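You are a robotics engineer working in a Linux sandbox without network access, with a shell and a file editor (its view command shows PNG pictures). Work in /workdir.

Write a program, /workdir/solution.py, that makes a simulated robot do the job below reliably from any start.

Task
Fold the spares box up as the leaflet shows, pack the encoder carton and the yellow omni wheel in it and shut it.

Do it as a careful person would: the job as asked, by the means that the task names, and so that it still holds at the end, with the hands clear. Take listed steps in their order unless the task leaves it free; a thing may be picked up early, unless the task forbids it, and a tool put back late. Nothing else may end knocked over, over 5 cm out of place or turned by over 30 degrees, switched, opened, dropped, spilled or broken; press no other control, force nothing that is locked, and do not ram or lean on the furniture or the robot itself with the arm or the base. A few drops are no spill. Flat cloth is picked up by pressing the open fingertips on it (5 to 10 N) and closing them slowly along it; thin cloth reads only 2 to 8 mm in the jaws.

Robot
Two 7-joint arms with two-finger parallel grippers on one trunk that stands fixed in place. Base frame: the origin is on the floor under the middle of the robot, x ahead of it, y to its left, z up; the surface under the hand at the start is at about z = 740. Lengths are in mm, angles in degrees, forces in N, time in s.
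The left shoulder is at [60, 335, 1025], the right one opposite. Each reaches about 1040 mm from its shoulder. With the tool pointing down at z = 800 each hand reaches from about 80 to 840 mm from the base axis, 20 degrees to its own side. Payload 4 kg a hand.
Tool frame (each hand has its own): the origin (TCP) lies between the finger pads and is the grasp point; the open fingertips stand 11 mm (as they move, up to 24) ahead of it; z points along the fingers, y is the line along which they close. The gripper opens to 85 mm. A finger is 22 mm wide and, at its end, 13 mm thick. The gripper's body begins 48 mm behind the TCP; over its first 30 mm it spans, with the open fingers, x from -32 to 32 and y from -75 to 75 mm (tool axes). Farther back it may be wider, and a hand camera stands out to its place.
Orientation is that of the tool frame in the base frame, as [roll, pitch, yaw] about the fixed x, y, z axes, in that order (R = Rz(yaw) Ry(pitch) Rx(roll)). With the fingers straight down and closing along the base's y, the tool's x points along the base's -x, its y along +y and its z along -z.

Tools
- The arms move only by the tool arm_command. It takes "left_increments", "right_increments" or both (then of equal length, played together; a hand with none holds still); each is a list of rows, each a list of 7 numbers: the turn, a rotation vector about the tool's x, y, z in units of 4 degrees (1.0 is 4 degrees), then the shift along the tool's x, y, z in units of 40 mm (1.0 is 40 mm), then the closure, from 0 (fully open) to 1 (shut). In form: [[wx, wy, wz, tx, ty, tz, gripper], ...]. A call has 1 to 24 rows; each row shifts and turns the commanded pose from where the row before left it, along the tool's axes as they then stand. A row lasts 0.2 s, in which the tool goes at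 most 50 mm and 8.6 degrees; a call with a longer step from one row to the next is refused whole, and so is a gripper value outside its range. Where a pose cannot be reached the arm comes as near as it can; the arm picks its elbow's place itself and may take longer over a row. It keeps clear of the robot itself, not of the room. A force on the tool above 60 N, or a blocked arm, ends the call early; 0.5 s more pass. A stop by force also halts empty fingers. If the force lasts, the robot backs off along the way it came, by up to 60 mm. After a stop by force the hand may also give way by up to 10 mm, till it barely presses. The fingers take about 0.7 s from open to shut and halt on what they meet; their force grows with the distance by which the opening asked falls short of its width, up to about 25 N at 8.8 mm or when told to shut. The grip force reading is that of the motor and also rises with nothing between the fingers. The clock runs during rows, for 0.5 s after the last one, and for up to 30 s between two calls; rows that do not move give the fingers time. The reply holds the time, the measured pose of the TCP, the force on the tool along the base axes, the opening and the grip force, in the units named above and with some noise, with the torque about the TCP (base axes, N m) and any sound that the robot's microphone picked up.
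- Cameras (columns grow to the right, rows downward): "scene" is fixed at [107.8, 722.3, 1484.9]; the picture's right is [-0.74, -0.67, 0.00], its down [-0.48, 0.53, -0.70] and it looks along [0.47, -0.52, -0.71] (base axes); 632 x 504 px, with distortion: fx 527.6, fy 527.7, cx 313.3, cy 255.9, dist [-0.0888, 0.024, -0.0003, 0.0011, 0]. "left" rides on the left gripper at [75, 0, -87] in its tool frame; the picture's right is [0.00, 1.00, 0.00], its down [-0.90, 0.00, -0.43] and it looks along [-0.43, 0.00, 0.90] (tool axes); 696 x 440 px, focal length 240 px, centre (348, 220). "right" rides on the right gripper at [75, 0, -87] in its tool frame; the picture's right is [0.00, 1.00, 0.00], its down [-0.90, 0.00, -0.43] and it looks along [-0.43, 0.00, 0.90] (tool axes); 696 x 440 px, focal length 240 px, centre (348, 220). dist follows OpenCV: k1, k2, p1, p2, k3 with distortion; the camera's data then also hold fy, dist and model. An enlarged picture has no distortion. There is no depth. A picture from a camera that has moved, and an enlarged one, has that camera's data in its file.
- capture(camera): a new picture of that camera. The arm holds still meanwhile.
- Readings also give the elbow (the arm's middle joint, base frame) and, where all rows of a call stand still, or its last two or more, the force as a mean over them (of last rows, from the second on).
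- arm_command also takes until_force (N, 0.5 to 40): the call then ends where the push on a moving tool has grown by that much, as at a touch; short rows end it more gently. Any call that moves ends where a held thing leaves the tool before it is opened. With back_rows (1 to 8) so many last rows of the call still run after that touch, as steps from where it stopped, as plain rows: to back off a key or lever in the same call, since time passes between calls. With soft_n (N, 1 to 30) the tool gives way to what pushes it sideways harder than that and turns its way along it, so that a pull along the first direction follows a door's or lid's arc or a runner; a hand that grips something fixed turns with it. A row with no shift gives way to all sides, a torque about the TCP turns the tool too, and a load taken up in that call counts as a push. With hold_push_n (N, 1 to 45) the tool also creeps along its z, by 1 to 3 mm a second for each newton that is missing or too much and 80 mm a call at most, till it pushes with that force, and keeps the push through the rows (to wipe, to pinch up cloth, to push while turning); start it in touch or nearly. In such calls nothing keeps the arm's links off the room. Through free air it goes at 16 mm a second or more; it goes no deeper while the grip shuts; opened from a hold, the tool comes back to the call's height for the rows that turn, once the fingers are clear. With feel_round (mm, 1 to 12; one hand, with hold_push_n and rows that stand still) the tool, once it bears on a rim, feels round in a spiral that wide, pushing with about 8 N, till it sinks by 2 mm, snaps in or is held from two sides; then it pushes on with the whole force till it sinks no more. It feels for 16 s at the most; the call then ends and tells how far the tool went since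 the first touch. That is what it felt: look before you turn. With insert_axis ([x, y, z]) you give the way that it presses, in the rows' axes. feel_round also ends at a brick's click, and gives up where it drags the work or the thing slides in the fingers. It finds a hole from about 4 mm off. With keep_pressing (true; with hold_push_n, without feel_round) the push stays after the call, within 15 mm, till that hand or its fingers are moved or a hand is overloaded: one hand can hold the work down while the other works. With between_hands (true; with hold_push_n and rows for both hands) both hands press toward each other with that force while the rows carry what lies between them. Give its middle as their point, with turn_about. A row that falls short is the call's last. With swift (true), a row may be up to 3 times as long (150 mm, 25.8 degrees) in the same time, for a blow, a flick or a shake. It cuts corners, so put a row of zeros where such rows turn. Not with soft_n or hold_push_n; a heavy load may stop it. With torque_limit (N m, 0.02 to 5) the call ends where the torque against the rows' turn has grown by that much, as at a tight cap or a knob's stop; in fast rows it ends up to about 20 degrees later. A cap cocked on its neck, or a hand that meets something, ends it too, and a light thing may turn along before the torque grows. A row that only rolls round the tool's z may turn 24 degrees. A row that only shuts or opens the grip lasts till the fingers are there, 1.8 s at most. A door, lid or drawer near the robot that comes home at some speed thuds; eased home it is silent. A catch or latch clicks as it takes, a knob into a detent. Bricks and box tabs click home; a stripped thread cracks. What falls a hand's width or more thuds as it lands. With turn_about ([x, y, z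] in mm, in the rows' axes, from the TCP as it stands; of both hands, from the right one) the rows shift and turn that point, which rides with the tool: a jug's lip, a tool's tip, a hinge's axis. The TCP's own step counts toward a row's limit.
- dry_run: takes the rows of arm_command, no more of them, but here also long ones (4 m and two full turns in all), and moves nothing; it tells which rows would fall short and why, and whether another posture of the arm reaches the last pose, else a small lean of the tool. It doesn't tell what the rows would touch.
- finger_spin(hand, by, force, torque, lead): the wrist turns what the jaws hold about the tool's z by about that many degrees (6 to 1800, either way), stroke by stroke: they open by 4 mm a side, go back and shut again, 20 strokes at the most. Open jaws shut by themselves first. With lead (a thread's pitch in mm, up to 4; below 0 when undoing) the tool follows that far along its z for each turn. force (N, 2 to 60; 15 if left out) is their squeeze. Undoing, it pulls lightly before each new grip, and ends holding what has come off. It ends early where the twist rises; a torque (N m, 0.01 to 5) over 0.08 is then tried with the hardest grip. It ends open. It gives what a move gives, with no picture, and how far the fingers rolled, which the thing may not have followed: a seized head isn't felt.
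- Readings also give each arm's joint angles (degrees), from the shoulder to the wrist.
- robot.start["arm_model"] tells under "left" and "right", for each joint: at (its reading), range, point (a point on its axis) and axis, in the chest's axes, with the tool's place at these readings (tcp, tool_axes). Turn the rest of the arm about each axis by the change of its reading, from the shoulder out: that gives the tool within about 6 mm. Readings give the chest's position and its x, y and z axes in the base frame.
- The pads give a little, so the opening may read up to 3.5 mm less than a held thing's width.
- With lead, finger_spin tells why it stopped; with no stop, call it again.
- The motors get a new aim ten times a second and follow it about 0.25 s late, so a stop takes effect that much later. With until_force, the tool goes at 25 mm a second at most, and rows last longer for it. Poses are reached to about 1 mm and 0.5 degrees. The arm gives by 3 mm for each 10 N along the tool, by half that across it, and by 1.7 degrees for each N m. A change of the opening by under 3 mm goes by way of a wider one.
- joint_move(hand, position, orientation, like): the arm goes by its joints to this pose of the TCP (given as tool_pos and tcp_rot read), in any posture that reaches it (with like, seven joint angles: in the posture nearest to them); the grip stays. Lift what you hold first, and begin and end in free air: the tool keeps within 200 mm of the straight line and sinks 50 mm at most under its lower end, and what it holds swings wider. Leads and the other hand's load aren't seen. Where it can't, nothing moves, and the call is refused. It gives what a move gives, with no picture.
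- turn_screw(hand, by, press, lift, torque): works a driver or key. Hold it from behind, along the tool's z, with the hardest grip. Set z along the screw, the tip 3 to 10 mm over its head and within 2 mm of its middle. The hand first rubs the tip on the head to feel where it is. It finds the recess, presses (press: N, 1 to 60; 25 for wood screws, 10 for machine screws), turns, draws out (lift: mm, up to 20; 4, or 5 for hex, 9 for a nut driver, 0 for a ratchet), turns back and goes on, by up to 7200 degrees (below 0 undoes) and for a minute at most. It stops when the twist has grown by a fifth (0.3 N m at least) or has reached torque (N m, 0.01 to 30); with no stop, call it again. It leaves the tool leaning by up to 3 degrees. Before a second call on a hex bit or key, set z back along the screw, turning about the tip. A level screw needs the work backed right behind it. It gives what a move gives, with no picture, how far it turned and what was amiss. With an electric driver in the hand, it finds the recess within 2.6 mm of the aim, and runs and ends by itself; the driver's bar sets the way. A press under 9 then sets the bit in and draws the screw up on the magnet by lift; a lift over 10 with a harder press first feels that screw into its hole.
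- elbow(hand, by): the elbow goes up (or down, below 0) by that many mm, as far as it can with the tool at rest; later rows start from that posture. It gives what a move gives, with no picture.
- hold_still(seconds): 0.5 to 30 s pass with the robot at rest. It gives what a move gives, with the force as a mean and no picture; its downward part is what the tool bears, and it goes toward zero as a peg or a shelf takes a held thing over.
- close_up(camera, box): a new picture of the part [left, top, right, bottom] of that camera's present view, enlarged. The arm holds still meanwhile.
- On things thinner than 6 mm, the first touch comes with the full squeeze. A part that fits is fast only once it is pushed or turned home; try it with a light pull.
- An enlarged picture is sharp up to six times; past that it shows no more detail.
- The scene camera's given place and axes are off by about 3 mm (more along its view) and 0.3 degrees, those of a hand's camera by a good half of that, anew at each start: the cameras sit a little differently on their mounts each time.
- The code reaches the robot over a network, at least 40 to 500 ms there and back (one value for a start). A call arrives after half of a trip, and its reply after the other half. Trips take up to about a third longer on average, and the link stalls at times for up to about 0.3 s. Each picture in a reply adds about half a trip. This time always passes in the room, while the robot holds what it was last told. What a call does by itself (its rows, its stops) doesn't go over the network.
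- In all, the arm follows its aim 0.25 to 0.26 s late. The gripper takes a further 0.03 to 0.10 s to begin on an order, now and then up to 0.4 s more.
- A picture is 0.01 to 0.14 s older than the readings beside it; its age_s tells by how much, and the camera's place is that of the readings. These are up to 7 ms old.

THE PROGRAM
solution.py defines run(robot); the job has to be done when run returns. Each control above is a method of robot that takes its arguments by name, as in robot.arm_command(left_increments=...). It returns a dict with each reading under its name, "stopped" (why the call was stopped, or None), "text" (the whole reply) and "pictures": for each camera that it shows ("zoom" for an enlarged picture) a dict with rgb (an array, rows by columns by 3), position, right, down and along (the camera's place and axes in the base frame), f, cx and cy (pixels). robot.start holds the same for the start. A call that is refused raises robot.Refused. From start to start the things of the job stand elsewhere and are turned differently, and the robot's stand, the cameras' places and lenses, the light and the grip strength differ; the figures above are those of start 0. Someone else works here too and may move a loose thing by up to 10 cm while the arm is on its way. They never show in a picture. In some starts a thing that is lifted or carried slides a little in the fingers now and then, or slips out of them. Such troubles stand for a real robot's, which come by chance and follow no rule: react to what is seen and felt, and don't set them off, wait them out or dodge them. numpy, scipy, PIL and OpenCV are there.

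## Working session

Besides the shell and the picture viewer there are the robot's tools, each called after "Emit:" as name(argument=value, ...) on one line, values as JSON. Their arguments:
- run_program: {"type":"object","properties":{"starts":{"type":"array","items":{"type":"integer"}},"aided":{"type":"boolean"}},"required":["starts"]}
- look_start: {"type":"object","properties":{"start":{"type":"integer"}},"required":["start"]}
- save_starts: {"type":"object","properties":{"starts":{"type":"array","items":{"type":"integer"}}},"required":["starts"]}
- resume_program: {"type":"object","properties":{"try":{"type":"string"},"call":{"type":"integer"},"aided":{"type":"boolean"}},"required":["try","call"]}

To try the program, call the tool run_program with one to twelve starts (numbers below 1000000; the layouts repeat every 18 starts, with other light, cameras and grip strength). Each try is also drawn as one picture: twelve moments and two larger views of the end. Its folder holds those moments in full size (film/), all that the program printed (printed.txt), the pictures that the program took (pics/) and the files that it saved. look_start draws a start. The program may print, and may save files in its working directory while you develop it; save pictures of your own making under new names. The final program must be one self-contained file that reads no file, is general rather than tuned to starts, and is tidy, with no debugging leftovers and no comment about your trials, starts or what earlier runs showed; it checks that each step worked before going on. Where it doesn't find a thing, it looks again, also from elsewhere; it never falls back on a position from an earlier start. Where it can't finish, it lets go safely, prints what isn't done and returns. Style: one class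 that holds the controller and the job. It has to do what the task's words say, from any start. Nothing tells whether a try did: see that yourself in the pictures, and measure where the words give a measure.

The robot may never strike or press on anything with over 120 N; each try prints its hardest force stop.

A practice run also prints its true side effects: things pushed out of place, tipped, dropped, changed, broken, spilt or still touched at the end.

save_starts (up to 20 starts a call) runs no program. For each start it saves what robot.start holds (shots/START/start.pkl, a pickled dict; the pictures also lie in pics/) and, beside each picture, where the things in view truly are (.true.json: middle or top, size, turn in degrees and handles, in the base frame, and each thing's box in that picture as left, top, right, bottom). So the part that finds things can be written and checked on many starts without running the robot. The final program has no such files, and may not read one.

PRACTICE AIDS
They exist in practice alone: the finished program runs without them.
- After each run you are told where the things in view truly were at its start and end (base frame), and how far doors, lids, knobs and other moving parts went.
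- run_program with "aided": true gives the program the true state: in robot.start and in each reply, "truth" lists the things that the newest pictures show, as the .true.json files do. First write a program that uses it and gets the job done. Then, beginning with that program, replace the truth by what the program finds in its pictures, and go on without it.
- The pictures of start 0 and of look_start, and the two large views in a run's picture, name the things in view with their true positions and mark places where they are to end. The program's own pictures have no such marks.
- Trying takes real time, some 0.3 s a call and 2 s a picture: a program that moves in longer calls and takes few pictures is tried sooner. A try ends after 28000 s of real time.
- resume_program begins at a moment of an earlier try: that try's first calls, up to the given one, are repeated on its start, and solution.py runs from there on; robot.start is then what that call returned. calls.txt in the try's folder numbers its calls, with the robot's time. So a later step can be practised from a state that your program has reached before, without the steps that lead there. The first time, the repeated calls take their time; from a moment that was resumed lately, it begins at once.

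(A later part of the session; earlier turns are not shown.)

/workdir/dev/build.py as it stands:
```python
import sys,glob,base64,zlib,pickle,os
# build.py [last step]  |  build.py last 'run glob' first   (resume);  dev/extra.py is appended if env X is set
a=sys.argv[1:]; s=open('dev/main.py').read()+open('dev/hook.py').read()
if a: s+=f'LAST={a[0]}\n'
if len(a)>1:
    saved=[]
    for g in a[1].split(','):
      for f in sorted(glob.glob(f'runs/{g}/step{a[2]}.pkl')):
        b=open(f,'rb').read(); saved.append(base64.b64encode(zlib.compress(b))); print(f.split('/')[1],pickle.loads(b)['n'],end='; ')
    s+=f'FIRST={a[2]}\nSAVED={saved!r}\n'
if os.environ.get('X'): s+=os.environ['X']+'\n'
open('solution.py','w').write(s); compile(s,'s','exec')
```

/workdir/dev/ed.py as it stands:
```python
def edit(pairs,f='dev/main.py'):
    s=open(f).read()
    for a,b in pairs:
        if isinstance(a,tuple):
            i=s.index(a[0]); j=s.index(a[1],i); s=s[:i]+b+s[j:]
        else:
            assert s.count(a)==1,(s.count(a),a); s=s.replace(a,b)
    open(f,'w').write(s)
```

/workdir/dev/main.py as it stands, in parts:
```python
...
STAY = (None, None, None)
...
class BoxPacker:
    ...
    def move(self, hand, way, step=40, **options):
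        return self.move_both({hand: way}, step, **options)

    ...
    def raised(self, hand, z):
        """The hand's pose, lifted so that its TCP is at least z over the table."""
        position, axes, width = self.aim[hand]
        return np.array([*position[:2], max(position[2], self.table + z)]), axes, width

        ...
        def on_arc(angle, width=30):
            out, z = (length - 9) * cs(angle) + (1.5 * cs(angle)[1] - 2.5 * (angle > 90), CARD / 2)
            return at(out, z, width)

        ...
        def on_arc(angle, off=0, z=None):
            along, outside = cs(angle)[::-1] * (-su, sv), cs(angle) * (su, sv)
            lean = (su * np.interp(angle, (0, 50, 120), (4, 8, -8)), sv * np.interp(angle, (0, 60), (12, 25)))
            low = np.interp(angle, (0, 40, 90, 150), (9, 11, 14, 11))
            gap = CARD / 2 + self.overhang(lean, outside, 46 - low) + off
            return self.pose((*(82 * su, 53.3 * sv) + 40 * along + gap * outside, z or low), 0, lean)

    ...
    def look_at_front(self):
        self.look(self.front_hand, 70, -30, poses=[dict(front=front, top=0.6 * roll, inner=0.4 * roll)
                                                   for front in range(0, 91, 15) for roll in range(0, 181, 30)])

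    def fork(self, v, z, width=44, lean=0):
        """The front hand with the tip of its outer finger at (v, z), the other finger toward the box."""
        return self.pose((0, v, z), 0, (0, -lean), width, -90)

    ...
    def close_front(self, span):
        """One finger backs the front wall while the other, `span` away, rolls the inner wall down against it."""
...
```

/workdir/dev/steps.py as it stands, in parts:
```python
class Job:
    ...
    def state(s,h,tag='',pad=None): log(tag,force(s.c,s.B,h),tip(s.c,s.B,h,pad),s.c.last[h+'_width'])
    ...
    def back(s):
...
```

```bash
cd /workdir && cat > /tmp/e.py <<'EOF'
import sys; sys.path.insert(0,'dev')
from ed import edit
edit([
(("        self.move(hand, [on_arc(angle) for angle in (125, 100, 75, 60, 60)], 25)","        self.state[name] = 80"),
"""        # the fingers rise on the way back, or their knuckles would catch the ear's edge and drag it along
        self.move(hand, [on_arc(angle, z=z) for angle, z in ((130, 14), (110, 19), (95, 25), (82, 31), (72, 38), (70, 85))], 25)
"""),
('''"""Curls the inner wall up and raises the front wall by it once; both spring half way back."""''',
 '''"""Curls the inner wall up, grips it and raises the front wall by it; both spring half way back."""'''),
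(("        r = 32 - 8 * attempt","        self.look_at_front()\n        return self.state['front'] > 25"),
"""        under_edge = [(-158, 2), (-151, 2)] + [point(front, roll, 46) + (3.4, -8.8) for front, roll in
                                               ((0, 16), (1, 25), (2, 35), (3, 48), (3, 60), (3, 72))]
        self.move(hand, [fork(v, z, lean=12) for v, z in under_edge]
                  + [fork(*point(2, 82, 34), lean=8), fork(*point(2, 88, 22), 30), STAY], 10)
        self.move(hand, [fork(*point(2, 88, 22), width) for width in (20, 10, 0)] + [STAY] * 2)

        def lifted(front, width=0):
            lean = 8 + 0.3 * front
            return fork(*point(front, 90 + lean - front, 22) + (1.5, 0) * np.array(width == 0), width, -lean)

        self.move(hand, [lifted(front) for front in range(4, 77, 8)] + [STAY] * 2, 10)
        self.move(hand, [lifted(76, width) for width in (12, 24)] + [fork(*point(front, 45, 22), 30, 25 - 0.7 * front)
                                                                 for front in (62, 48, 34)] + [fork(-112, 110, 30)], 20)
"""),
(("        for _ in range(3):\n            # the fingers rise","    def lock_front"),
"""        for _ in range(3):
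            # the fingers rise as they close, or their friction would wedge the tabs on the floor
            self.move(hand, [fork(-59.5, z, width) for z, width in ((4.5, 32), (6, 28), (8, 24), (11, 20), (14, 14))]
                      + [STAY] * 3)
            closed = self.readings[hand + '_width'] < 18
            if closed:
                break
            self.move(hand, [fork(-59.5, z, 35) for z in (14, 14, 4.5)])
        for z in (14, 10, 6, 2):
            if closed and self.clicks < 2:
                self.move(hand, [fork(-54.5, z, 3)] + [STAY] * 2)
        self.move(hand, [(None, None, 30 if closed else 50), STAY, STAY, self.raised(hand, 95)[:2] + (None,)], 30)
        return closed

"""),
])
EOF
python3 /tmp/e.py; X="TRACE={n:['front','top','inner',('ear',1,-1),('ear',-1,-1),('side',1),('side',-1)] for n in ('close_front','crease_front')}; TRACE_CAMS=['own']" python3 dev/build.py 4
```

```text
(no output)
```

Emit:
run_program(starts=[3,9,15], aided=true)

```text
start 3: the program ran to its end; ended at 425 s after 256 calls; force stops 0; side effects: none; picture: runs/050_start3/film.png
truly, at the start (base frame, mm): spares box middle [471.0, 153.0, 741.0], turned -179.0 degrees; encoder carton middle [464.0, 374.0, 749.0], turned -167.0 degrees; spares box inside top [471.0, 151.0, 743.0], turned -179.0 degrees; yellow omni wheel middle [336.0, -240.0, 748.0], turned 156.0 degrees; spares box inner wall middle [468.0, 287.0, 741.0], turned to 0.0 degrees (shut 90.0, open 0.0); spares box right lid wing middle [381.0, -7.0, 741.0], turned to 0.0 degrees (shut 90.0, open 0.0); spares box wall top middle [468.0, 260.0, 741.0], turned to -0.0 degrees (shut 90.0, open 0.0); leaflet middle [714.0, 240.0, 873.0], turned -85.0 degrees; spares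 box left front ear middle [574.0, 238.0, 741.0], turned to -0.0 degrees (shut 90.0, open 0.0); spares box front wall middle [469.0, 233.0, 741.0], turned to -0.0 degrees (shut 90.0, open 0.0); spares box right back ear middle [368.0, 71.0, 741.0], turned to 0.0 degrees (shut 90.0, open 0.0); spares box lid middle [475.0, -2.0, 741.0], turned to -0.0 degrees (shut 90.0, open 0.0); spares box lid flap middle [477.0, -73.0, 741.0], turned to 0.0 degrees (shut 90.0, open 0.0); spares box back wall middle [473.0, 73.0, 741.0], turned to -0.0 degrees (shut 90.0, open 0.0); spares box right side middle [366.0, 150.0, 741.0], turned to -0.0 degrees (shut 90.0, open 0.0); spares box right front ear middle [364.0, 233.0, 741.0], turned to -0.0 degrees (shut 90.0, open 0.0)
truly, at the end (base frame, mm): spares box middle [440.0, 70.0, 742.0], turned 179.0 degrees; encoder carton middle [464.0, 374.0, 749.0], turned -167.0 degrees; spares box inside top [440.0, 68.0, 743.0], turned 179.0 degrees; yellow omni wheel middle [336.0, -240.0, 748.0], turned 156.0 degrees; spares box wall top middle [442.0, 156.0, 782.0], turned to 37.1 degrees (shut 90.0, open 0.0); spares box inner wall middle [441.0, 134.0, 793.0], turned to 71.4 degrees (shut 90.0, open 0.0); spares box lid flap middle [435.0, -156.0, 742.0], turned to -0.0 degrees (shut 90.0, open 0.0); spares box front wall middle [441.0, 141.0, 760.0], turned to 51.7 degrees (shut 90.0, open 0.0); leaflet middle [718.0, 240.0, 873.0], turned -86.0 degrees; spares box right front ear middle [388.0, 126.0, 766.0], turned to 87.5 degrees (shut 90.0, open 0.0); spares box left front ear middle [494.0, 124.0, 766.0], turned to 85.3 degrees (shut 90.0, open 0.0)
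truly, parts that move: spares box inner wall turns from 90 (shut) to 0 (open) degrees: 0 at the start, 0 to 120.7 on the way, 71.4 at the end; spares box right lid wing turns from 90 (shut) to 0 (open) degrees: 0 at the start, 0 to 0 on the way, 0 at the end; spares box wall top turns from 90 (shut) to 0 (open) degrees: -0 at the start, -0 to 70.3 on the way, 37.1 at the end; spares box left front ear turns from 90 (shut) to 0 (open) degrees: -0 at the start, -41.5 to 153.8 on the way, 85.3 at the end; spares box front wall turns from 90 (shut) to 0 (open) degrees: -0 at the start, -0.2 to 90.8 on the way, 51.7 at the end; spares box right back ear turns from 90 (shut) to 0 (open) degrees: 0 at the start, -58.8 to 159.6 on the way, 87.2 at the end; spares box lid turns from 90 (shut) to 0 (open) degrees: -0 at the start, -1 to -0 on the way, -0.1 at the end; spares box lid flap turns from 90 (shut) to 0 (open) degrees: 0 at the start, 0 to 0 on the way, -0 at the end
Stopped: it does not stay as it should. Not done: locking the front wall.

start 9: the program ran to its end; ended at 406 s after 241 calls; force stops 0; side effects: none; picture: runs/050_start9/film.png
truly, at the start (base frame, mm): spares box middle [458.0, 42.0, 741.0], turned 43.0 degrees; encoder carton middle [577.0, 261.0, 749.0], turned 116.0 degrees; spares box inside top [457.0, 43.0, 743.0], turned 43.0 degrees; yellow omni wheel middle [354.0, -183.0, 748.0], turned 53.0 degrees; spares box left front ear middle [439.0, -90.0, 741.0], turned to -0.0 degrees (shut 90.0, open 0.0); spares box inner wall middle [550.0, -55.0, 741.0], turned to -0.0 degrees (shut 90.0, open 0.0); spares box wall top middle [532.0, -36.0, 741.0], turned to -0.0 degrees (shut 90.0, open 0.0); orange ball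 middle [548.0, -386.0, 765.0], turned 115.0 degrees; spares box front wall middle [514.0, -16.0, 741.0], turned to -0.0 degrees (shut 90.0, open 0.0); spares box right lid wing middle [418.0, 221.0, 741.0], turned to 0.0 degrees (shut 90.0, open 0.0); spares box right back ear middle [480.0, 172.0, 741.0], turned to 0.0 degrees (shut 90.0, open 0.0); ball dish middle [548.0, -386.0, 749.0], turned -68.0 degrees; spares box left side middle [382.0, -30.0, 741.0], turned to -0.0 degrees (shut 90.0, open 0.0); spares box right side middle [535.0, 114.0, 741.0], turned to -0.0 degrees (shut 90.0, open 0.0); spares box lid middle [352.0, 155.0, 741.0], turned to -0.0 degrees (shut 90.0, open 0.0); spares box back wall middle [403.0, 100.0, 741.0], turned to -0.0 degrees (shut 90.0, open 0.0)
truly, at the end (base frame, mm): spares box middle [481.0, -24.0, 741.0], turned -3.0 degrees; encoder carton middle [577.0, 261.0, 749.0], turned 116.0 degrees; spares box inside top [482.0, -22.0, 743.0], turned -3.0 degrees; yellow omni wheel middle [376.0, -270.0, 748.0], turned 54.0 degrees; orange ball middle [548.0, -386.0, 765.0], turned 115.0 degrees; ball dish middle [548.0, -386.0, 749.0], turned -68.0 degrees; spares box lid flap middle [493.0, 202.0, 742.0], turned to -0.0 degrees (shut 90.0, open 0.0); spares box left lid wing middle [396.0, 139.0, 742.0], turned to 0.0 degrees (shut 90.0, open 0.0); spares box wall top middle [477.0, -111.0, 781.0], turned to 13.6 degrees (shut 90.0, open 0.0); spares box inner wall middle [478.0, -99.0, 803.0], turned to 60.4 degrees (shut 90.0, open 0.0); spares box lid middle [489.0, 131.0, 742.0], turned to -0.3 degrees (shut 90.0, open 0.0); spares box front wall middle [478.0, -95.0, 760.0], turned to 51.5 degrees (shut 90.0, open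 0.0); spares box right lid wing middle [583.0, 129.0, 742.0], turned to -0.0 degrees (shut 90.0, open 0.0); spares box left front ear middle [426.0, -76.0, 765.0], turned to 86.9 degrees (shut 90.0, open 0.0)
truly, parts that move: spares box left front ear turns from 90 (shut) to 0 (open) degrees: -0 at the start, -64.3 to 157.2 on the way, 86.9 at the end; spares box inner wall turns from 90 (shut) to 0 (open) degrees: -0 at the start, -0 to 106.2 on the way, 60.4 at the end; spares box wall top turns from 90 (shut) to 0 (open) degrees: -0 at the start, -0 to 37.2 on the way, 13.6 at the end; spares box front wall turns from 90 (shut) to 0 (open) degrees: -0 at the start, -0.2 to 90.7 on the way, 51.5 at the end; spares box right lid wing turns from 90 (shut) to 0 (open) degrees: 0 at the start, 0 to 0 on the way, -0 at the end; spares box right back ear turns from 90 (shut) to 0 (open) degrees: 0 at the start, -27.9 to 156 on the way, 76.7 at the end; spares box left side turns from 90 (shut) to 0 (open) degrees: -0 at the start, -0 to 156.4 on the way, 89.4 at the end; spares box right side turns from 90 (shut) to 0 (open) degrees: -0 at the start, -0 to 146.7 on the way, 83.9 at the end
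Stopped: it does not stay as it should. Not done: locking the front wall.

start 15: the program ran to its end; ended at 311 s after 144 calls; force stops 0; side effects: none; picture: runs/050_start15/film.png
truly, at the start (base frame, mm): spares box middle [464.0, -99.0, 741.0], turned 180.0 degrees; encoder carton middle [416.0, 211.0, 749.0], turned 123.0 degrees; spares box inside top [464.0, -101.0, 743.0], turned 180.0 degrees; yellow omni wheel middle [292.0, -497.0, 748.0], turned 161.0 degrees; spares box left front ear middle [569.0, -17.0, 741.0], turned to -0.0 degrees (shut 90.0, open 0.0); spares box inner wall middle [464.0, 34.0, 741.0], turned to 0.0 degrees (shut 90.0, open 0.0); spares box wall top middle [464.0, 8.0, 741.0], turned to -0.0 degrees (shut 90.0, open 0.0); spares box front wall middle [464.0, -19.0, 741.0], turned to -0.0 degrees (shut 90.0, open 0.0); spares box left side middle [569.0, -99.0, 741.0], turned to -0.0 degrees (shut 90.0, open 0.0); leaflet middle [787.0, -97.0, 873.0], turned -88.0 degrees; spares box right front ear middle [359.0, -17.0, 741.0], turned to -0.0 degrees (shut 90.0, open 0.0); spares box left back ear middle [569.0, -179.0, 741.0], turned to 0.0 degrees (shut 90.0, open 0.0); spares box right side middle [359.0, -99.0, 741.0], turned to -0.0 degrees (shut 90.0, open 0.0); spares box back wall middle [464.0, -179.0, 741.0], turned to -0.0 degrees (shut 90.0, open 0.0); orange ball middle [456.0, -405.0, 765.0], turned 106.0 degrees; spares box right back ear middle [359.0, -179.0, 741.0], turned to 0.0 degrees (shut 90.0, open 0.0)
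truly, at the end (base frame, mm): spares box middle [472.0, -38.0, 741.0], turned 176.0 degrees; encoder carton middle [416.0, 211.0, 749.0], turned 123.0 degrees; spares box inside top [472.0, -40.0, 743.0], turned 176.0 degrees; yellow omni wheel middle [292.0, -497.0, 748.0], turned 161.0 degrees; orange ball middle [456.0, -405.0, 765.0], turned 106.0 degrees; ball dish middle [456.0, -405.0, 749.0], turned -77.0 degrees; spares box lid flap middle [455.0, -263.0, 742.0], turned to -0.0 degrees (shut 90.0, open 0.0); spares box lid middle [461.0, -193.0, 742.0], turned to -0.2 degrees (shut 90.0, open 0.0); spares box right lid wing middle [367.0, -189.0, 742.0], turned to 0.0 degrees (shut 90.0, open 0.0); spares box left lid wing middle [554.0, -203.0, 742.0], turned to 0.0 degrees (shut 90.0, open 0.0); spares box back wall middle [466.0, -118.0, 742.0], turned to 0.1 degrees (shut 90.0, open 0.0); spares box right back ear middle [413.0, -89.0, 765.0], turned to 85.4 degrees (shut 90.0, open 0.0); spares box left back ear middle [523.0, -97.0, 766.0], turned to 86.8 degrees (shut 90.0, open 0.0)
truly, parts that move: spares box left front ear turns from 90 (shut) to 0 (open) degrees: -0 at the start, -27.9 to 155.4 on the way, 89.6 at the end; spares box inner wall turns from 90 (shut) to 0 (open) degrees: 0 at the start, 0 to 109.4 on the way, 98.5 at the end; spares box wall top turns from 90 (shut) to 0 (open) degrees: -0 at the start, -0 to 97.8 on the way, 80.5 at the end; spares box front wall turns from 90 (shut) to 0 (open) degrees: -0 at the start, -0.2 to 90.7 on the way, 89.5 at the end; spares box left side turns from 90 (shut) to 0 (open) degrees: -0 at the start, -0 to 146.5 on the way, 88.7 at the end; spares box right front ear turns from 90 (shut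) to 0 (open) degrees: -0 at the start, -61.6 to 157.6 on the way, 89.6 at the end; spares box left back ear turns from 90 (shut) to 0 (open) degrees: 0 at the start, -27.9 to 158.7 on the way, 86.8 at the end; spares box right side turns from 90 (shut) to 0 (open) degrees: -0 at the start, -0 to 155.6 on the way, 90.3 at the end
The box is folded, packed and shut.
```

```bash
cd /workdir; python3 dev/sum.py 050; for s in 3 9 15; do echo "#### $s"; sed -n '/== step 3/,$p' runs/050_start$s/log.txt | sed 's/_front F//' | cut -c1-170 | head -26; done
```

```text
## 050_start3 Stopped: it does not stay as it should. Not done: locking the front wa
    cal [432.  67.1 265.7] 72s S-=90/90 S-=81/90 S+=87/87 E+-=82/83 E--=87/88 E++=87/85 E-+=89/87 front=37/38 top=23/37 inner=25/10 front=39/52 top=73/37 inner=50/69 
    RETRY lock_front () 1
    front=43/52 top=71/37 inner=45/71 
    RETRY lock_front () 2
    front=44/52 top=70/37 inner=43/71 
    RETRY lock_front () 3
    front=44/52 top=71/37 inner=43/72
## 050_start9 Stopped: it does not stay as it should. Not done: locking the front wa
    cal [471.5 -20.1 89.2] 90s S-=92/91 S+=87/86 E+-=84/85 E--=84/85 E++=86/85 E-+=85/84 front=28/35 top=31 inner=22/32 front=13/51 top=70/17 inner=45/52 
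    RETRY lock_front () 1
    front=13/52 top=73/16 inner=47/55 
    RETRY lock_front () 2
    front=11/52 top=75/14 inner=48/58 
    RETRY lock_front () 3
    front=18/52 top=71/14 inner=46/60
## 050_start15 The box is folded, packed and shut.
    cal [470. -47.2 267.3] 54s S-=91/90 S+=87/86 E+-=83/85 E--=85/86 E++=89/87 E-+=87/86 front=31/37 top=28 inner=19/14 ERR@106[ 0.8 -4.9 -0.4]
#### 3
== step 3 fold_front from call 98
106 232s look 0.03 [438.4  67.1 267. ] err [-0.6 -0.9  0. ]
110 244s look 0.03 [438.4  63.7 267.6] err [-1.6 -2.3 -0.4]
   113 crease [ 0. -4.  1.] w 30.5 tip [  2.6 -79.6  30.7] box [ 1.5 -2.4] front=3 top=64 inner=22 E+-=83 E--=87 S+=86 S-=91
   115 crease [ 0. -2.  1.] w 3.1 tip [   2.4 -106.5   29.9] box [ 1.5 -2.4] front=2 top=70 inner=17 E+-=83 E--=87 S+=86 S-=91
   117 crease [ 2. -2. -2.] w 3.1 tip [  2.5 -53.1  70.6] box [ 1.5 -2.4] front=80 top=34 inner=7 E+-=88 E--=89 S+=85 S-=91
   119 crease [-0. -0. -1.] w 29.6 tip [  2.2 -79.7 109.8] box [ 1.5 -2.4] front=38 top=37 inner=10 E+-=84 E--=88 S+=85 S-=91
121 261s look 0.02 [438.9  64.2 268. ] err [-1.1 -1.8 -0. ] front=37/38 top=23/37 inner=25/10
   123 close [ 2. -1.  1.] w 36.0 tip [  0.2 -88.4  64. ] box [ 1.  -2.8] front=50 top=45 inner=11 E+-=83 E--=88 S+=84 S-=91
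   125 close [ 1. -3.  0.] w 36.0 tip [ -0.2 -34.6  64.6] box [ 1.  -2.8] front=89 top=50 inner=12 E+-=93 E--=90 S+=84 S-=90
   127 close [-2. -4.  8.] w 36.9 tip [ -0.5 -23.4  43. ] box [ 1.  -2.8] front=91 top=60 inner=46 E+-=96 E--=98 S+=86 S-=90
   129 close [-0. -5.  8.] w 37.5 tip [  0.8 -24.1  24.4] box [ 1.  -2.8] front=89 top=61 inner=72 E+-=92 E--=90 S+=86 S-=90
   133 close [-0. -1.  0.] w 38.8 tip [  1.3 -23.7  19.4] box [ 2.  -3.9] front=87 top=57 inner=81 E+-=89 E--=89 S+=86 S-=89
   139 close [ 1. -2. -2.] w 13.6 tip [ -0.7 -48.2  13.2] box [ 2.  -3.9] front=90 top=61 inner=112 E+-=90 E--=90 S+=88 S-=89
   141 close [-1. -5.  0.] w 9.3 tip [ -0.8 -52.3  13.3] box [ 2.  -3.9] front=90 top=62 inner=118 E+-=90 E--=90 S+=88 S-=89
   143 close [-3. -6.  9.] w 9.3 tip [ -0.7 -52.3  13.3] box [ 2.  -3.9] front=90 top=62 inner=118 E+-=90 E--=90 S+=88 S-=89
   145 close [-3. -7. 17.] w 9.3 tip [ -0.6 -52.3  13.2] box [ 2.  -3.9] front=90 top=62 inner=118 E+-=90 E--=90 S+=88 S-=89
   147 close [-6. -8. 25.] w 9.3 tip [ -0.6 -52.3  13.2] box [ 2.  -3.9] front=90 top=62 inner=118 E+-=90 E--=90 S+=88 S-=89
   149 close [ 0. -1. -0.] w 30.0 tip [  0.7 -37.2  71.3] box [ 2.  -3.9] front=52 top=37 inner=69 E+-=85 E--=88 S+=87 S-=89
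157 301s look 0.02 [440.6  66.2 268.3] err [-0.4 -1.8  0.3] front=39/52 top=73/37 inner=50/69
RETRY lock_front () 1
   159 close [-0.  0.  0.] w 32.4 tip [  2.2 -91.5  62.7] box [ 0.3 -1.8] front=52 top=37 inner=69 E+-=86 E--=88 S+=88 S-=90
   161 close [ 0. -3. -0.] w 32.4 tip [  1.5 -36.6  62.7] box [ 0.3 -2.8] front=89 top=37 inner=68 E+-=90 E--=90 S+=87 S-=90
   163 close [ 0. -3.  1.] w 32.9 tip [ -1.  -26.9  40. ] box [ 0.3 -2.8] front=90 top=41 inner=76 E+-=90 E--=90 S+=87 S-=90
   165 close [ 1. -5.  4.] w 36.8 tip [  0.4 -23.3  23.5] box [ 0.3 -2.8] front=90 top=48 inner=86 E+-=91 E--=90 S+=87 S-=90
   167 close [ 0. -5.  4.] w 37.2 tip [ -0.3 -23.2   7.5] box [ 0.3 -2.8] front=90 top=48 inner=91 E+-=90 E--=90 S+=87 S-=90
#### 9
== step 3 fold_front from call 106
113 246s look 0.03 [482.  -24.3  88. ] err [ 1.  -0.3  0. ]
117 257s look 0.03 [481.7 -21.9  88. ] err [ 0.7  1.1 -0. ]
   120 crease [-0. -4.  4.] w 31.4 tip [ -0.8 -79.7  32. ] box [-0.7 -1.1] front=-0 top=33 inner=58 E+-=84 E--=85 S+=84 S-=91
   122 crease [-1. -5.  3.] w 2.8 tip [  -0.9 -108.8   30.5] box [-0.7 -1.1] front=-0 top=29 inner=62 E+-=84 E--=85 S+=84 S-=91
   124 crease [ 1. -3.  4.] w 3.0 tip [ -0.6 -54.5  74.5] box [ 0.3 -1.1] front=74 top=18 inner=30 E+-=87 E--=88 S+=84 S-=89
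   126 crease [-0. -0. -0.] w 29.8 tip [ -1.9 -80.7 110.6] box [ 0.3 -1.1] front=35 top=15 inner=32 E+-=85 E--=85 S+=84 S-=89
128 273s look 0.03 [482.2 -21.7  87.5] err [ 0.2  1.3 -0.5] front=28/35 top=31 inner=22/32
   130 close [-1. -1.  0.] w 36.0 tip [  0.4 -88.5  62.9] box [-0.1 -1.4] front=50 top=19 inner=42 E+-=85 E--=86 S+=84 S-=89
   132 close [-0. -1.  1.] w 36.0 tip [ -0.5 -32.8  64. ] box [-0.1 -1.4] front=90 top=22 inner=45 E+-=92 E--=90 S+=83 S-=89
   134 close [-1. -3.  3.] w 36.9 tip [  1.1 -22.9  40.9] box [-0.1 -1.4] front=91 top=37 inner=75 E+-=93 E--=93 S+=83 S-=88
   136 close [-2. -4. 11.] w 37.9 tip [  2.2 -22.7  26.4] box [-0.1 -1.4] front=91 top=36 inner=99 E+-=92 E--=94 S+=84 S-=88
   138 close [ 0. -2.  1.] w 49.8 tip [  2.5 -17.5  21.5] box [-0.1 -2.4] front=83 top=17 inner=54 E+-=89 E--=89 S+=85 S-=88
   142 close [ 3. -1. -3.] w 46.0 tip [  2.4 -28.2  16.6] box [-0.1 -2.4] front=76 top=12 inner=70 E+-=88 E--=88 S+=85 S-=88
   144 close [ 2. -3. 12.] w 47.2 tip [  2.5 -19.   15. ] box [-0.1 -2.4] front=87 top=9 inner=64 E+-=89 E--=89 S+=85 S-=88
   146 close [ 4. -0. -3.] w 46.1 tip [  2.  -28.4  16.7] box [-0.1 -2.4] front=76 top=12 inner=70 E+-=88 E--=88 S+=85 S-=88
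   148 close [-1. -5. 13.] w 47.2 tip [  2.  -19.1  14.9] box [-0.1 -2.4] front=87 top=9 inner=64 E+-=89 E--=89 S+=85 S-=88
   150 close [ 3. -0. -3.] w 46.0 tip [  1.8 -29.3  16.7] box [-1.1 -2.4] front=75 top=13 inner=70 E+-=87 E--=88 S+=85 S-=88
   152 close [-1. -5. 15.] w 47.3 tip [  1.9 -18.1  14.8] box [-1.1 -2.4] front=89 top=9 inner=63 E+-=90 E--=90 S+=85 S-=88
   154 close [ 0. -1.  1.] w 50.2 tip [ -0.  -15.3  74.8] box [-0.1 -2.4] front=58 top=17 inner=53 E+-=85 E--=87 S+=85 S-=89
156 304s look 0.03 [482.6 -23.3  87.1] err [0.6 0.7 0.1] front=13/51 top=70/17 inner=45/52
RETRY lock_front () 1
   158 close [0. 0. 0.] w 31.5 tip [  0.1 -93.4  58.8] box [-0.5 -1.8] front=51 top=17 inner=52 E+-=85 E--=86 S+=85 S-=89
   160 close [ 0. -1.  0.] w 31.5 tip [ -0.3 -37.8  60.1] box [-0.5 -1.8] front=86 top=20 inner=59 E+-=89 E--=89 S+=84 S-=89
   162 close [-0. -2.  3.] w 31.8 tip [  1.5 -27.2  39.4] box [-0.5 -1.8] front=90 top=29 inner=89 E+-=92 E--=90 S+=84 S-=89
   164 close [-0. -2.  4.] w 49.6 tip [  1.7 -16.8  20.9] box [-0.5 -1.8] front=84 top=17 inner=57 E+-=89 E--=89 S+=85 S-=89
#### 15
== step 3 fold_front from call 84
91 223s look 0.02 [473.8 -39.2 265.5] err [ 0.8 -1.2 -0.5]
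95 235s look 0.02 [474.  -40.6 265.4] err [ 1.  -1.6 -0.6]
   98 crease [ 0. -3.  2.] w 30.2 tip [  0.2 -80.1  34.5] box [-1.2 -1.5] front=6 top=51 inner=31 E+-=85 E--=86 S+=86 S-=91
   100 crease [ 1. -0.  1.] w 3.2 tip [  -0.  -106.5   33.5] box [-1.2 -1.5] front=5 top=58 inner=26 E+-=85 E--=86 S+=86 S-=91
   102 crease [-1. -2. -1.] w 2.6 tip [  0.2 -54.8  74.1] box [-1.2 -1.5] front=76 top=32 inner=12 E+-=88 E--=89 S+=85 S-=89
   104 crease [ 1. -1. -0.] w 29.9 tip [  0.9 -81.8 111.1] box [-1.2 -1.5] front=37 top=30 inner=14 E+-=85 E--=86 S+=85 S-=89
106 256s look 0.02 [473.8 -42.9 265.6] err [ 0.8 -4.9 -0.4] front=31/37 top=28 inner=19/14
   108 close [ 1. -2.  0.] w 36.5 tip [ -0.6 -89.7  64.9] box [-1.2 -4.8] front=52 top=38 inner=16 E+-=85 E--=86 S+=85 S-=89
   110 close [-1. -1.  1.] w 36.8 tip [ -0.7 -34.8  64.8] box [-1.2 -4.8] front=90 top=43 inner=18 E+-=93 E--=90 S+=85 S-=89
   112 close [-1. -5.  5.] w 35.6 tip [  1.1 -26.2  40.7] box [-1.2 -4.8] front=91 top=77 inner=32 E+-=95 E--=95 S+=88 S-=88
   114 close [-0. -4.  6.] w 37.5 tip [  1.8 -24.4  23.9] box [-1.2 -4.8] front=91 top=96 inner=32 E+-=93 E--=93 S+=90 S-=90
   116 close [ 0. -4.  5.] w 38.2 tip [  2.6 -24.2   8.5] box [-1.2 -4.8] front=91 top=98 inner=42 E+-=92 E--=92 S+=90 S-=90
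   118 close [ 3.  1. -2.] w 18.7 tip [  2.2 -43.2  13.7] box [-1.2 -4.8] front=89 top=79 inner=88 E+-=90 E--=90 S+=90 S-=90
   120 close [ 0. -4.  4.] w 36.7 tip [  1.1 -26.5   6.6] box [-1.2 -4.8] front=90 top=78 inner=65 E+-=90 E--=90 S+=89 S-=90
   122 close [ 1. -2. -1.] w 16.7 tip [  0.7 -45.2  12.6] box [-1.2 -4.8] front=89 top=74 inner=96 E+-=90 E--=90 S+=89 S-=90
   124 close [ 1. -5. -1.] w 10.8 tip [  0.8 -50.8  12. ] box [-1.2 -4.8] front=90 top=70 inner=108 E+-=90 E--=90 S+=89 S-=90
   126 close [ 1. -6. -0.] w 9.3 tip [  0.7 -53.    7.3] box [-1.2 -4.8] front=90 top=71 inner=109 E+-=90 E--=90 S+=89 S-=90
   128 close [-0. -8.  2.] w 9.3 tip [  0.8 -53.1   5.3] box [-1.2 -4.8] front=90 top=71 inner=109 E+-=90 E--=90 S+=89 S-=90
   130 close [-2. -9.  8.] w 9.3 tip [  0.8 -53.    5.3] box [-1.2 -4.8] front=90 top=72 inner=109 E+-=90 E--=90 S+=89 S-=90
   132 close [1. 1. 0.] w 30.2 tip [  0.  -38.1  70.6] box [-1.2 -4.8] front=90 top=75 inner=104 E+-=90 E--=90 S+=88 S-=90
   !! 135 295.1 ['heard: click, click']
137 296s look 0.02 [474.6 -39.7 265.4] err [ 1.6 -1.7 -0.6]
cpu 40.250614363
```

```bash
cd /workdir && cat > /tmp/e.py <<'EOF'
import sys; sys.path.insert(0,'dev')
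from ed import edit
edit([
(("    def close_front(self, span):","        for _ in range(3):\n            # the fingers rise"),
'''    def close_front(self):
        """One finger backs the front wall while the other rolls the inner wall down against it."""
        hand, fork = self.front_hand, self.fork
        self.move(hand, [fork(-150, 110, 38, 30), fork(-150, 39, 38, 45), fork(-115, 39, 38, 45)])
        self.move(hand, [fork(-59.5, 39, 38, 45), STAY], 10)
        # pressing close to the two creases bends the upper one as well, so that the wall clears the ears
        self.move(hand, [fork(-59.5, 39, width, lean) for width, lean in ((33, 46), (28, 46), (28, 44), (24, 40))]+[STAY])
        self.move(hand, [fork(-59.5, 39, width, lean) for width, lean in ((24, 35), (21, 30), (21, 25), (18, 20))]+[STAY])
        self.move(hand, [fork(-59.5, 39, width, lean) for width, lean in ((18, 15), (18, 10), (18, 5), (18, 0))]+[STAY])
        self.move(hand, [fork(-59.5, 32, 18)] + [STAY] * 3, 3)
        self.move(hand, [fork(-59.5, z, width) for z, width in ((30, 26), (24, 35), (5, 35))] + [STAY] * 2, 5)
'''),
("if self.close_front(36 - 4 * attempt):","if self.close_front():"),
("""        for z in (14, 10, 6, 2):
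            if closed and self.clicks < 2:
                self.move(hand, [fork(-54.5, z, 3)] + [STAY] * 2)
""","""        for z in (14, 8, 2, -3):
            if closed and self.clicks < 2:
                self.move(hand, [fork(-56, z, 5)] + [STAY] * 2)
"""),
])
EOF
python3 /tmp/e.py; X="TRACE={n:['front','top','inner',('ear',1,-1),('ear',-1,-1),('side',1),('side',-1)] for n in ('close_front','crease_front')}; TRACE_CAMS=['own']
Dev.fold_front=lambda s:(s.repeat(s.square_sides),s.repeat(s.crease_front),s.repeat(s.lock_front,tries=1))" python3 dev/build.py 4 '050_*' 3
```

```text
050_start15 84; 050_start3 98; 050_start9 106; 
```

Emit:
resume_program(try="050_start9", call=106, aided=true)

```text
start 9: the program ran to its end; ended at 330 s after 70 calls; force stops 0; side effects: none; picture: runs/051_start9/film.png
truly, at the start (base frame, mm): spares box middle [458.0, 42.0, 741.0], turned 43.0 degrees; encoder carton middle [577.0, 261.0, 749.0], turned 116.0 degrees; spares box inside top [457.0, 43.0, 743.0], turned 43.0 degrees; yellow omni wheel middle [354.0, -183.0, 748.0], turned 53.0 degrees; spares box left front ear middle [439.0, -90.0, 741.0], turned to -0.0 degrees (shut 90.0, open 0.0); spares box inner wall middle [550.0, -55.0, 741.0], turned to -0.0 degrees (shut 90.0, open 0.0); spares box wall top middle [532.0, -36.0, 741.0], turned to -0.0 degrees (shut 90.0, open 0.0); orange ball middle [548.0, -386.0, 765.0], turned 115.0 degrees; spares box front wall middle [514.0, -16.0, 741.0], turned to -0.0 degrees (shut 90.0, open 0.0); spares box right lid wing middle [418.0, 221.0, 741.0], turned to 0.0 degrees (shut 90.0, open 0.0); spares box right back ear middle [480.0, 172.0, 741.0], turned to 0.0 degrees (shut 90.0, open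 0.0); ball dish middle [548.0, -386.0, 749.0], turned -68.0 degrees; spares box left side middle [382.0, -30.0, 741.0], turned to -0.0 degrees (shut 90.0, open 0.0); spares box right side middle [535.0, 114.0, 741.0], turned to -0.0 degrees (shut 90.0, open 0.0); spares box lid middle [352.0, 155.0, 741.0], turned to -0.0 degrees (shut 90.0, open 0.0); spares box back wall middle [403.0, 100.0, 741.0], turned to -0.0 degrees (shut 90.0, open 0.0)
truly, at the end (base frame, mm): spares box middle [485.0, -20.0, 741.0], turned -3.0 degrees; encoder carton middle [577.0, 261.0, 749.0], turned 116.0 degrees; spares box inside top [486.0, -18.0, 743.0], turned -3.0 degrees; yellow omni wheel middle [376.0, -269.0, 748.0], turned 53.0 degrees; orange ball middle [548.0, -386.0, 765.0], turned 115.0 degrees; ball dish middle [548.0, -386.0, 749.0], turned -68.0 degrees; spares box lid flap middle [498.0, 205.0, 742.0], turned to 0.0 degrees (shut 90.0, open 0.0); spares box left lid wing middle [401.0, 143.0, 742.0], turned to 0.0 degrees (shut 90.0, open 0.0); spares box lid middle [494.0, 135.0, 742.0], turned to -0.0 degrees (shut 90.0, open 0.0); spares box right lid wing middle [588.0, 132.0, 742.0], turned to 0.0 degrees (shut 90.0, open 0.0); spares box wall top middle [482.0, -74.0, 789.0], turned to 80.9 degrees (shut 90.0, open 0.0)
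truly, parts that move: spares box left front ear turns from 90 (shut) to 0 (open) degrees: -0 at the start, -64.6 to 155.1 on the way, 89.6 at the end; spares box inner wall turns from 90 (shut) to 0 (open) degrees: -0 at the start, -0 to 108.8 on the way, 98.1 at the end; spares box wall top turns from 90 (shut) to 0 (open) degrees: -0 at the start, -0 to 98.2 on the way, 80.9 at the end; spares box front wall turns from 90 (shut) to 0 (open) degrees: -0 at the start, -0.1 to 90.6 on the way, 89.5 at the end; spares box right lid wing turns from 90 (shut) to 0 (open) degrees: 0 at the start, 0 to 0 on the way, 0 at the end; spares box right back ear turns from 90 (shut) to 0 (open) degrees: 0 at the start, -28.1 to 161.6 on the way, 83.1 at the end; spares box left side turns from 90 (shut) to 0 (open) degrees: -0 at the start, -0 to 156.5 on the way, 90.4 at the end; spares box right side turns from 90 (shut) to 0 (open) degrees: -0 at the start, -0 to 146.8 on the way, 89.4 at the end
The box is folded, packed and shut.
```

```bash
cd /workdir; for d in runs/051*; do echo "#### $d"; sed -n '/== step 3/,$p' $d/log.txt | sed 's/_front F//' | cut -c1-170 | head -30; done
```

```text
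#### runs/051_start9
== step 3 <lambda> from call 106
113 243s look 0.03 [485.1 -20.3  87.5] err [1.1 0.7 0.5]
117 254s look 0.03 [485.8 -17.6  87.6] err [0.8 0.4 0.6]
   120 crease [ 1. -4.  2.] w 31.0 tip [ -0.7 -78.7  32. ] box [-0.8 -0.5] front=-0 top=51 inner=40 E+-=84 E--=84 S+=86 S-=88
   122 crease [-2. -2.  2.] w 2.6 tip [  -0.7 -106.5   32. ] box [ 0.2 -0.4] front=-0 top=57 inner=33 E+-=84 E--=84 S+=86 S-=88
   124 crease [ 1. -2.  1.] w 3.2 tip [ -0.6 -53.6  73.5] box [ 0.2 -0.4] front=74 top=31 inner=16 E+-=87 E--=88 S+=84 S-=87
   126 crease [ 0. -0.  0.] w 29.4 tip [ -1.1 -80.5 111.5] box [ 0.2 -0.4] front=36 top=29 inner=18 E+-=84 E--=84 S+=84 S-=87
128 271s look 0.03 [486.4 -17.7  87. ] err [ 0.4  1.3 -0. ] front=29/36 top=30/29 inner=24/18
   130 close [-1. -1.  0.] w 38.3 tip [ -0.2 -86.9  64.8] box [-0.4 -1.3] front=49 top=38 inner=22 E+-=84 E--=84 S+=84 S-=87
   132 close [ 1. -1.  2.] w 39.4 tip [  0.1 -31.6  65.4] box [-0.4 -1.3] front=87 top=42 inner=25 E+-=90 E--=89 S+=83 S-=86
   134 close [-1. -2.  2.] w 26.0 tip [  0.1 -39.3  57.1] box [-0.4 -0.3] front=91 top=46 inner=26 E+-=94 E--=92 S+=84 S-=86
   138 close [0. 0. 5.] w 19.9 tip [  0.2 -40.5  47.4] box [-0.4 -0.3] front=88 top=71 inner=36 E+-=93 E--=91 S+=86 S-=87
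   140 close [-1. -0.  6.] w 18.8 tip [  0.3 -39.7  42.7] box [-0.4 -0.3] front=91 top=85 inner=34 E+-=94 E--=94 S+=89 S-=89
   142 close [ 0. -0.  1.] w 19.4 tip [  0.5 -39.2  39.3] box [-0.4 -0.3] front=90 top=95 inner=31 E+-=91 E--=90 S+=90 S-=90
   152 close [1. 2. 2.] w 35.7 tip [  0.  -24.1   4.6] box [-0.4 -1.3] front=90 top=98 inner=47 E+-=90 E--=90 S+=90 S-=90
   154 close [ 1.  4. -6.] w 16.6 tip [ -0.4 -43.9   9.8] box [-0.3 -2.3] front=89 top=74 inner=96 E+-=90 E--=90 S+=90 S-=90
   156 close [-1. -1. -7.] w 10.8 tip [ -0.3 -50.    9.8] box [-0.2 -3.3] front=90 top=70 inner=108 E+-=90 E--=90 S+=90 S-=90
   158 close [-2. -5. -3.] w 10.8 tip [ -0.2 -50.4   6. ] box [-0.2 -3.3] front=90 top=70 inner=108 E+-=90 E--=90 S+=90 S-=90
   160 close [-4. -7.  5.] w 9.0 tip [ -0.1 -52.1   3.7] box [-0.2 -3.3] front=90 top=71 inner=109 E+-=90 E--=90 S+=90 S-=90
   162 close [-7. -8. 14.] w 9.0 tip [  0.  -52.1   3.6] box [-0.2 -3.3] front=90 top=72 inner=108 E+-=90 E--=90 S+=90 S-=90
   164 close [-1.  0. -1.] w 30.3 tip [  0.7 -39.7  70.6] box [-0.2 -3.3] front=90 top=77 inner=102 E+-=90 E--=90 S+=90 S-=90
   !! 167 314.9 ['heard: click, click']
169 317s look 0.03 [488.4 -19.1  86.9] err [ 2.4  1.9 -0.1]
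cpu 9.69148389
```

```bash
cd /workdir && cat > /tmp/e.py <<'EOF'
import sys; sys.path.insert(0,'dev')
from ed import edit
edit([
(("        self.move(hand, [fork(-59.5, 39, width, lean) for width, lean in ((33, 46)","        self.move(hand, [fork(-59.5, z, width) for z, width in ((30, 26)"),
'''        self.move(hand, [fork(-59.5, 39, width, lean) for width, lean in
                         zip((33, 28, 28, 24, 24, 21, 21, 18, 18, 18, 18, 18), (46, 46, 44, *range(40, -1, -5)))]
                  + [STAY] * 2 + [fork(-59.5, 32, 18)] + [STAY] * 3, 3)
'''),
("""        for z in (14, 8, 2, -3):
            if closed and self.clicks < 2:
                self.move(hand, [fork(-56, z, 5)] + [STAY] * 2)
""","""        if closed:
            self.move(hand, [fork(-56, 14, 5), STAY, STAY, fork(-56, 1, 5), STAY, STAY], 5)
"""),
])
EOF
python3 /tmp/e.py; python3 dev/build.py; nproc
```

```text
2
```

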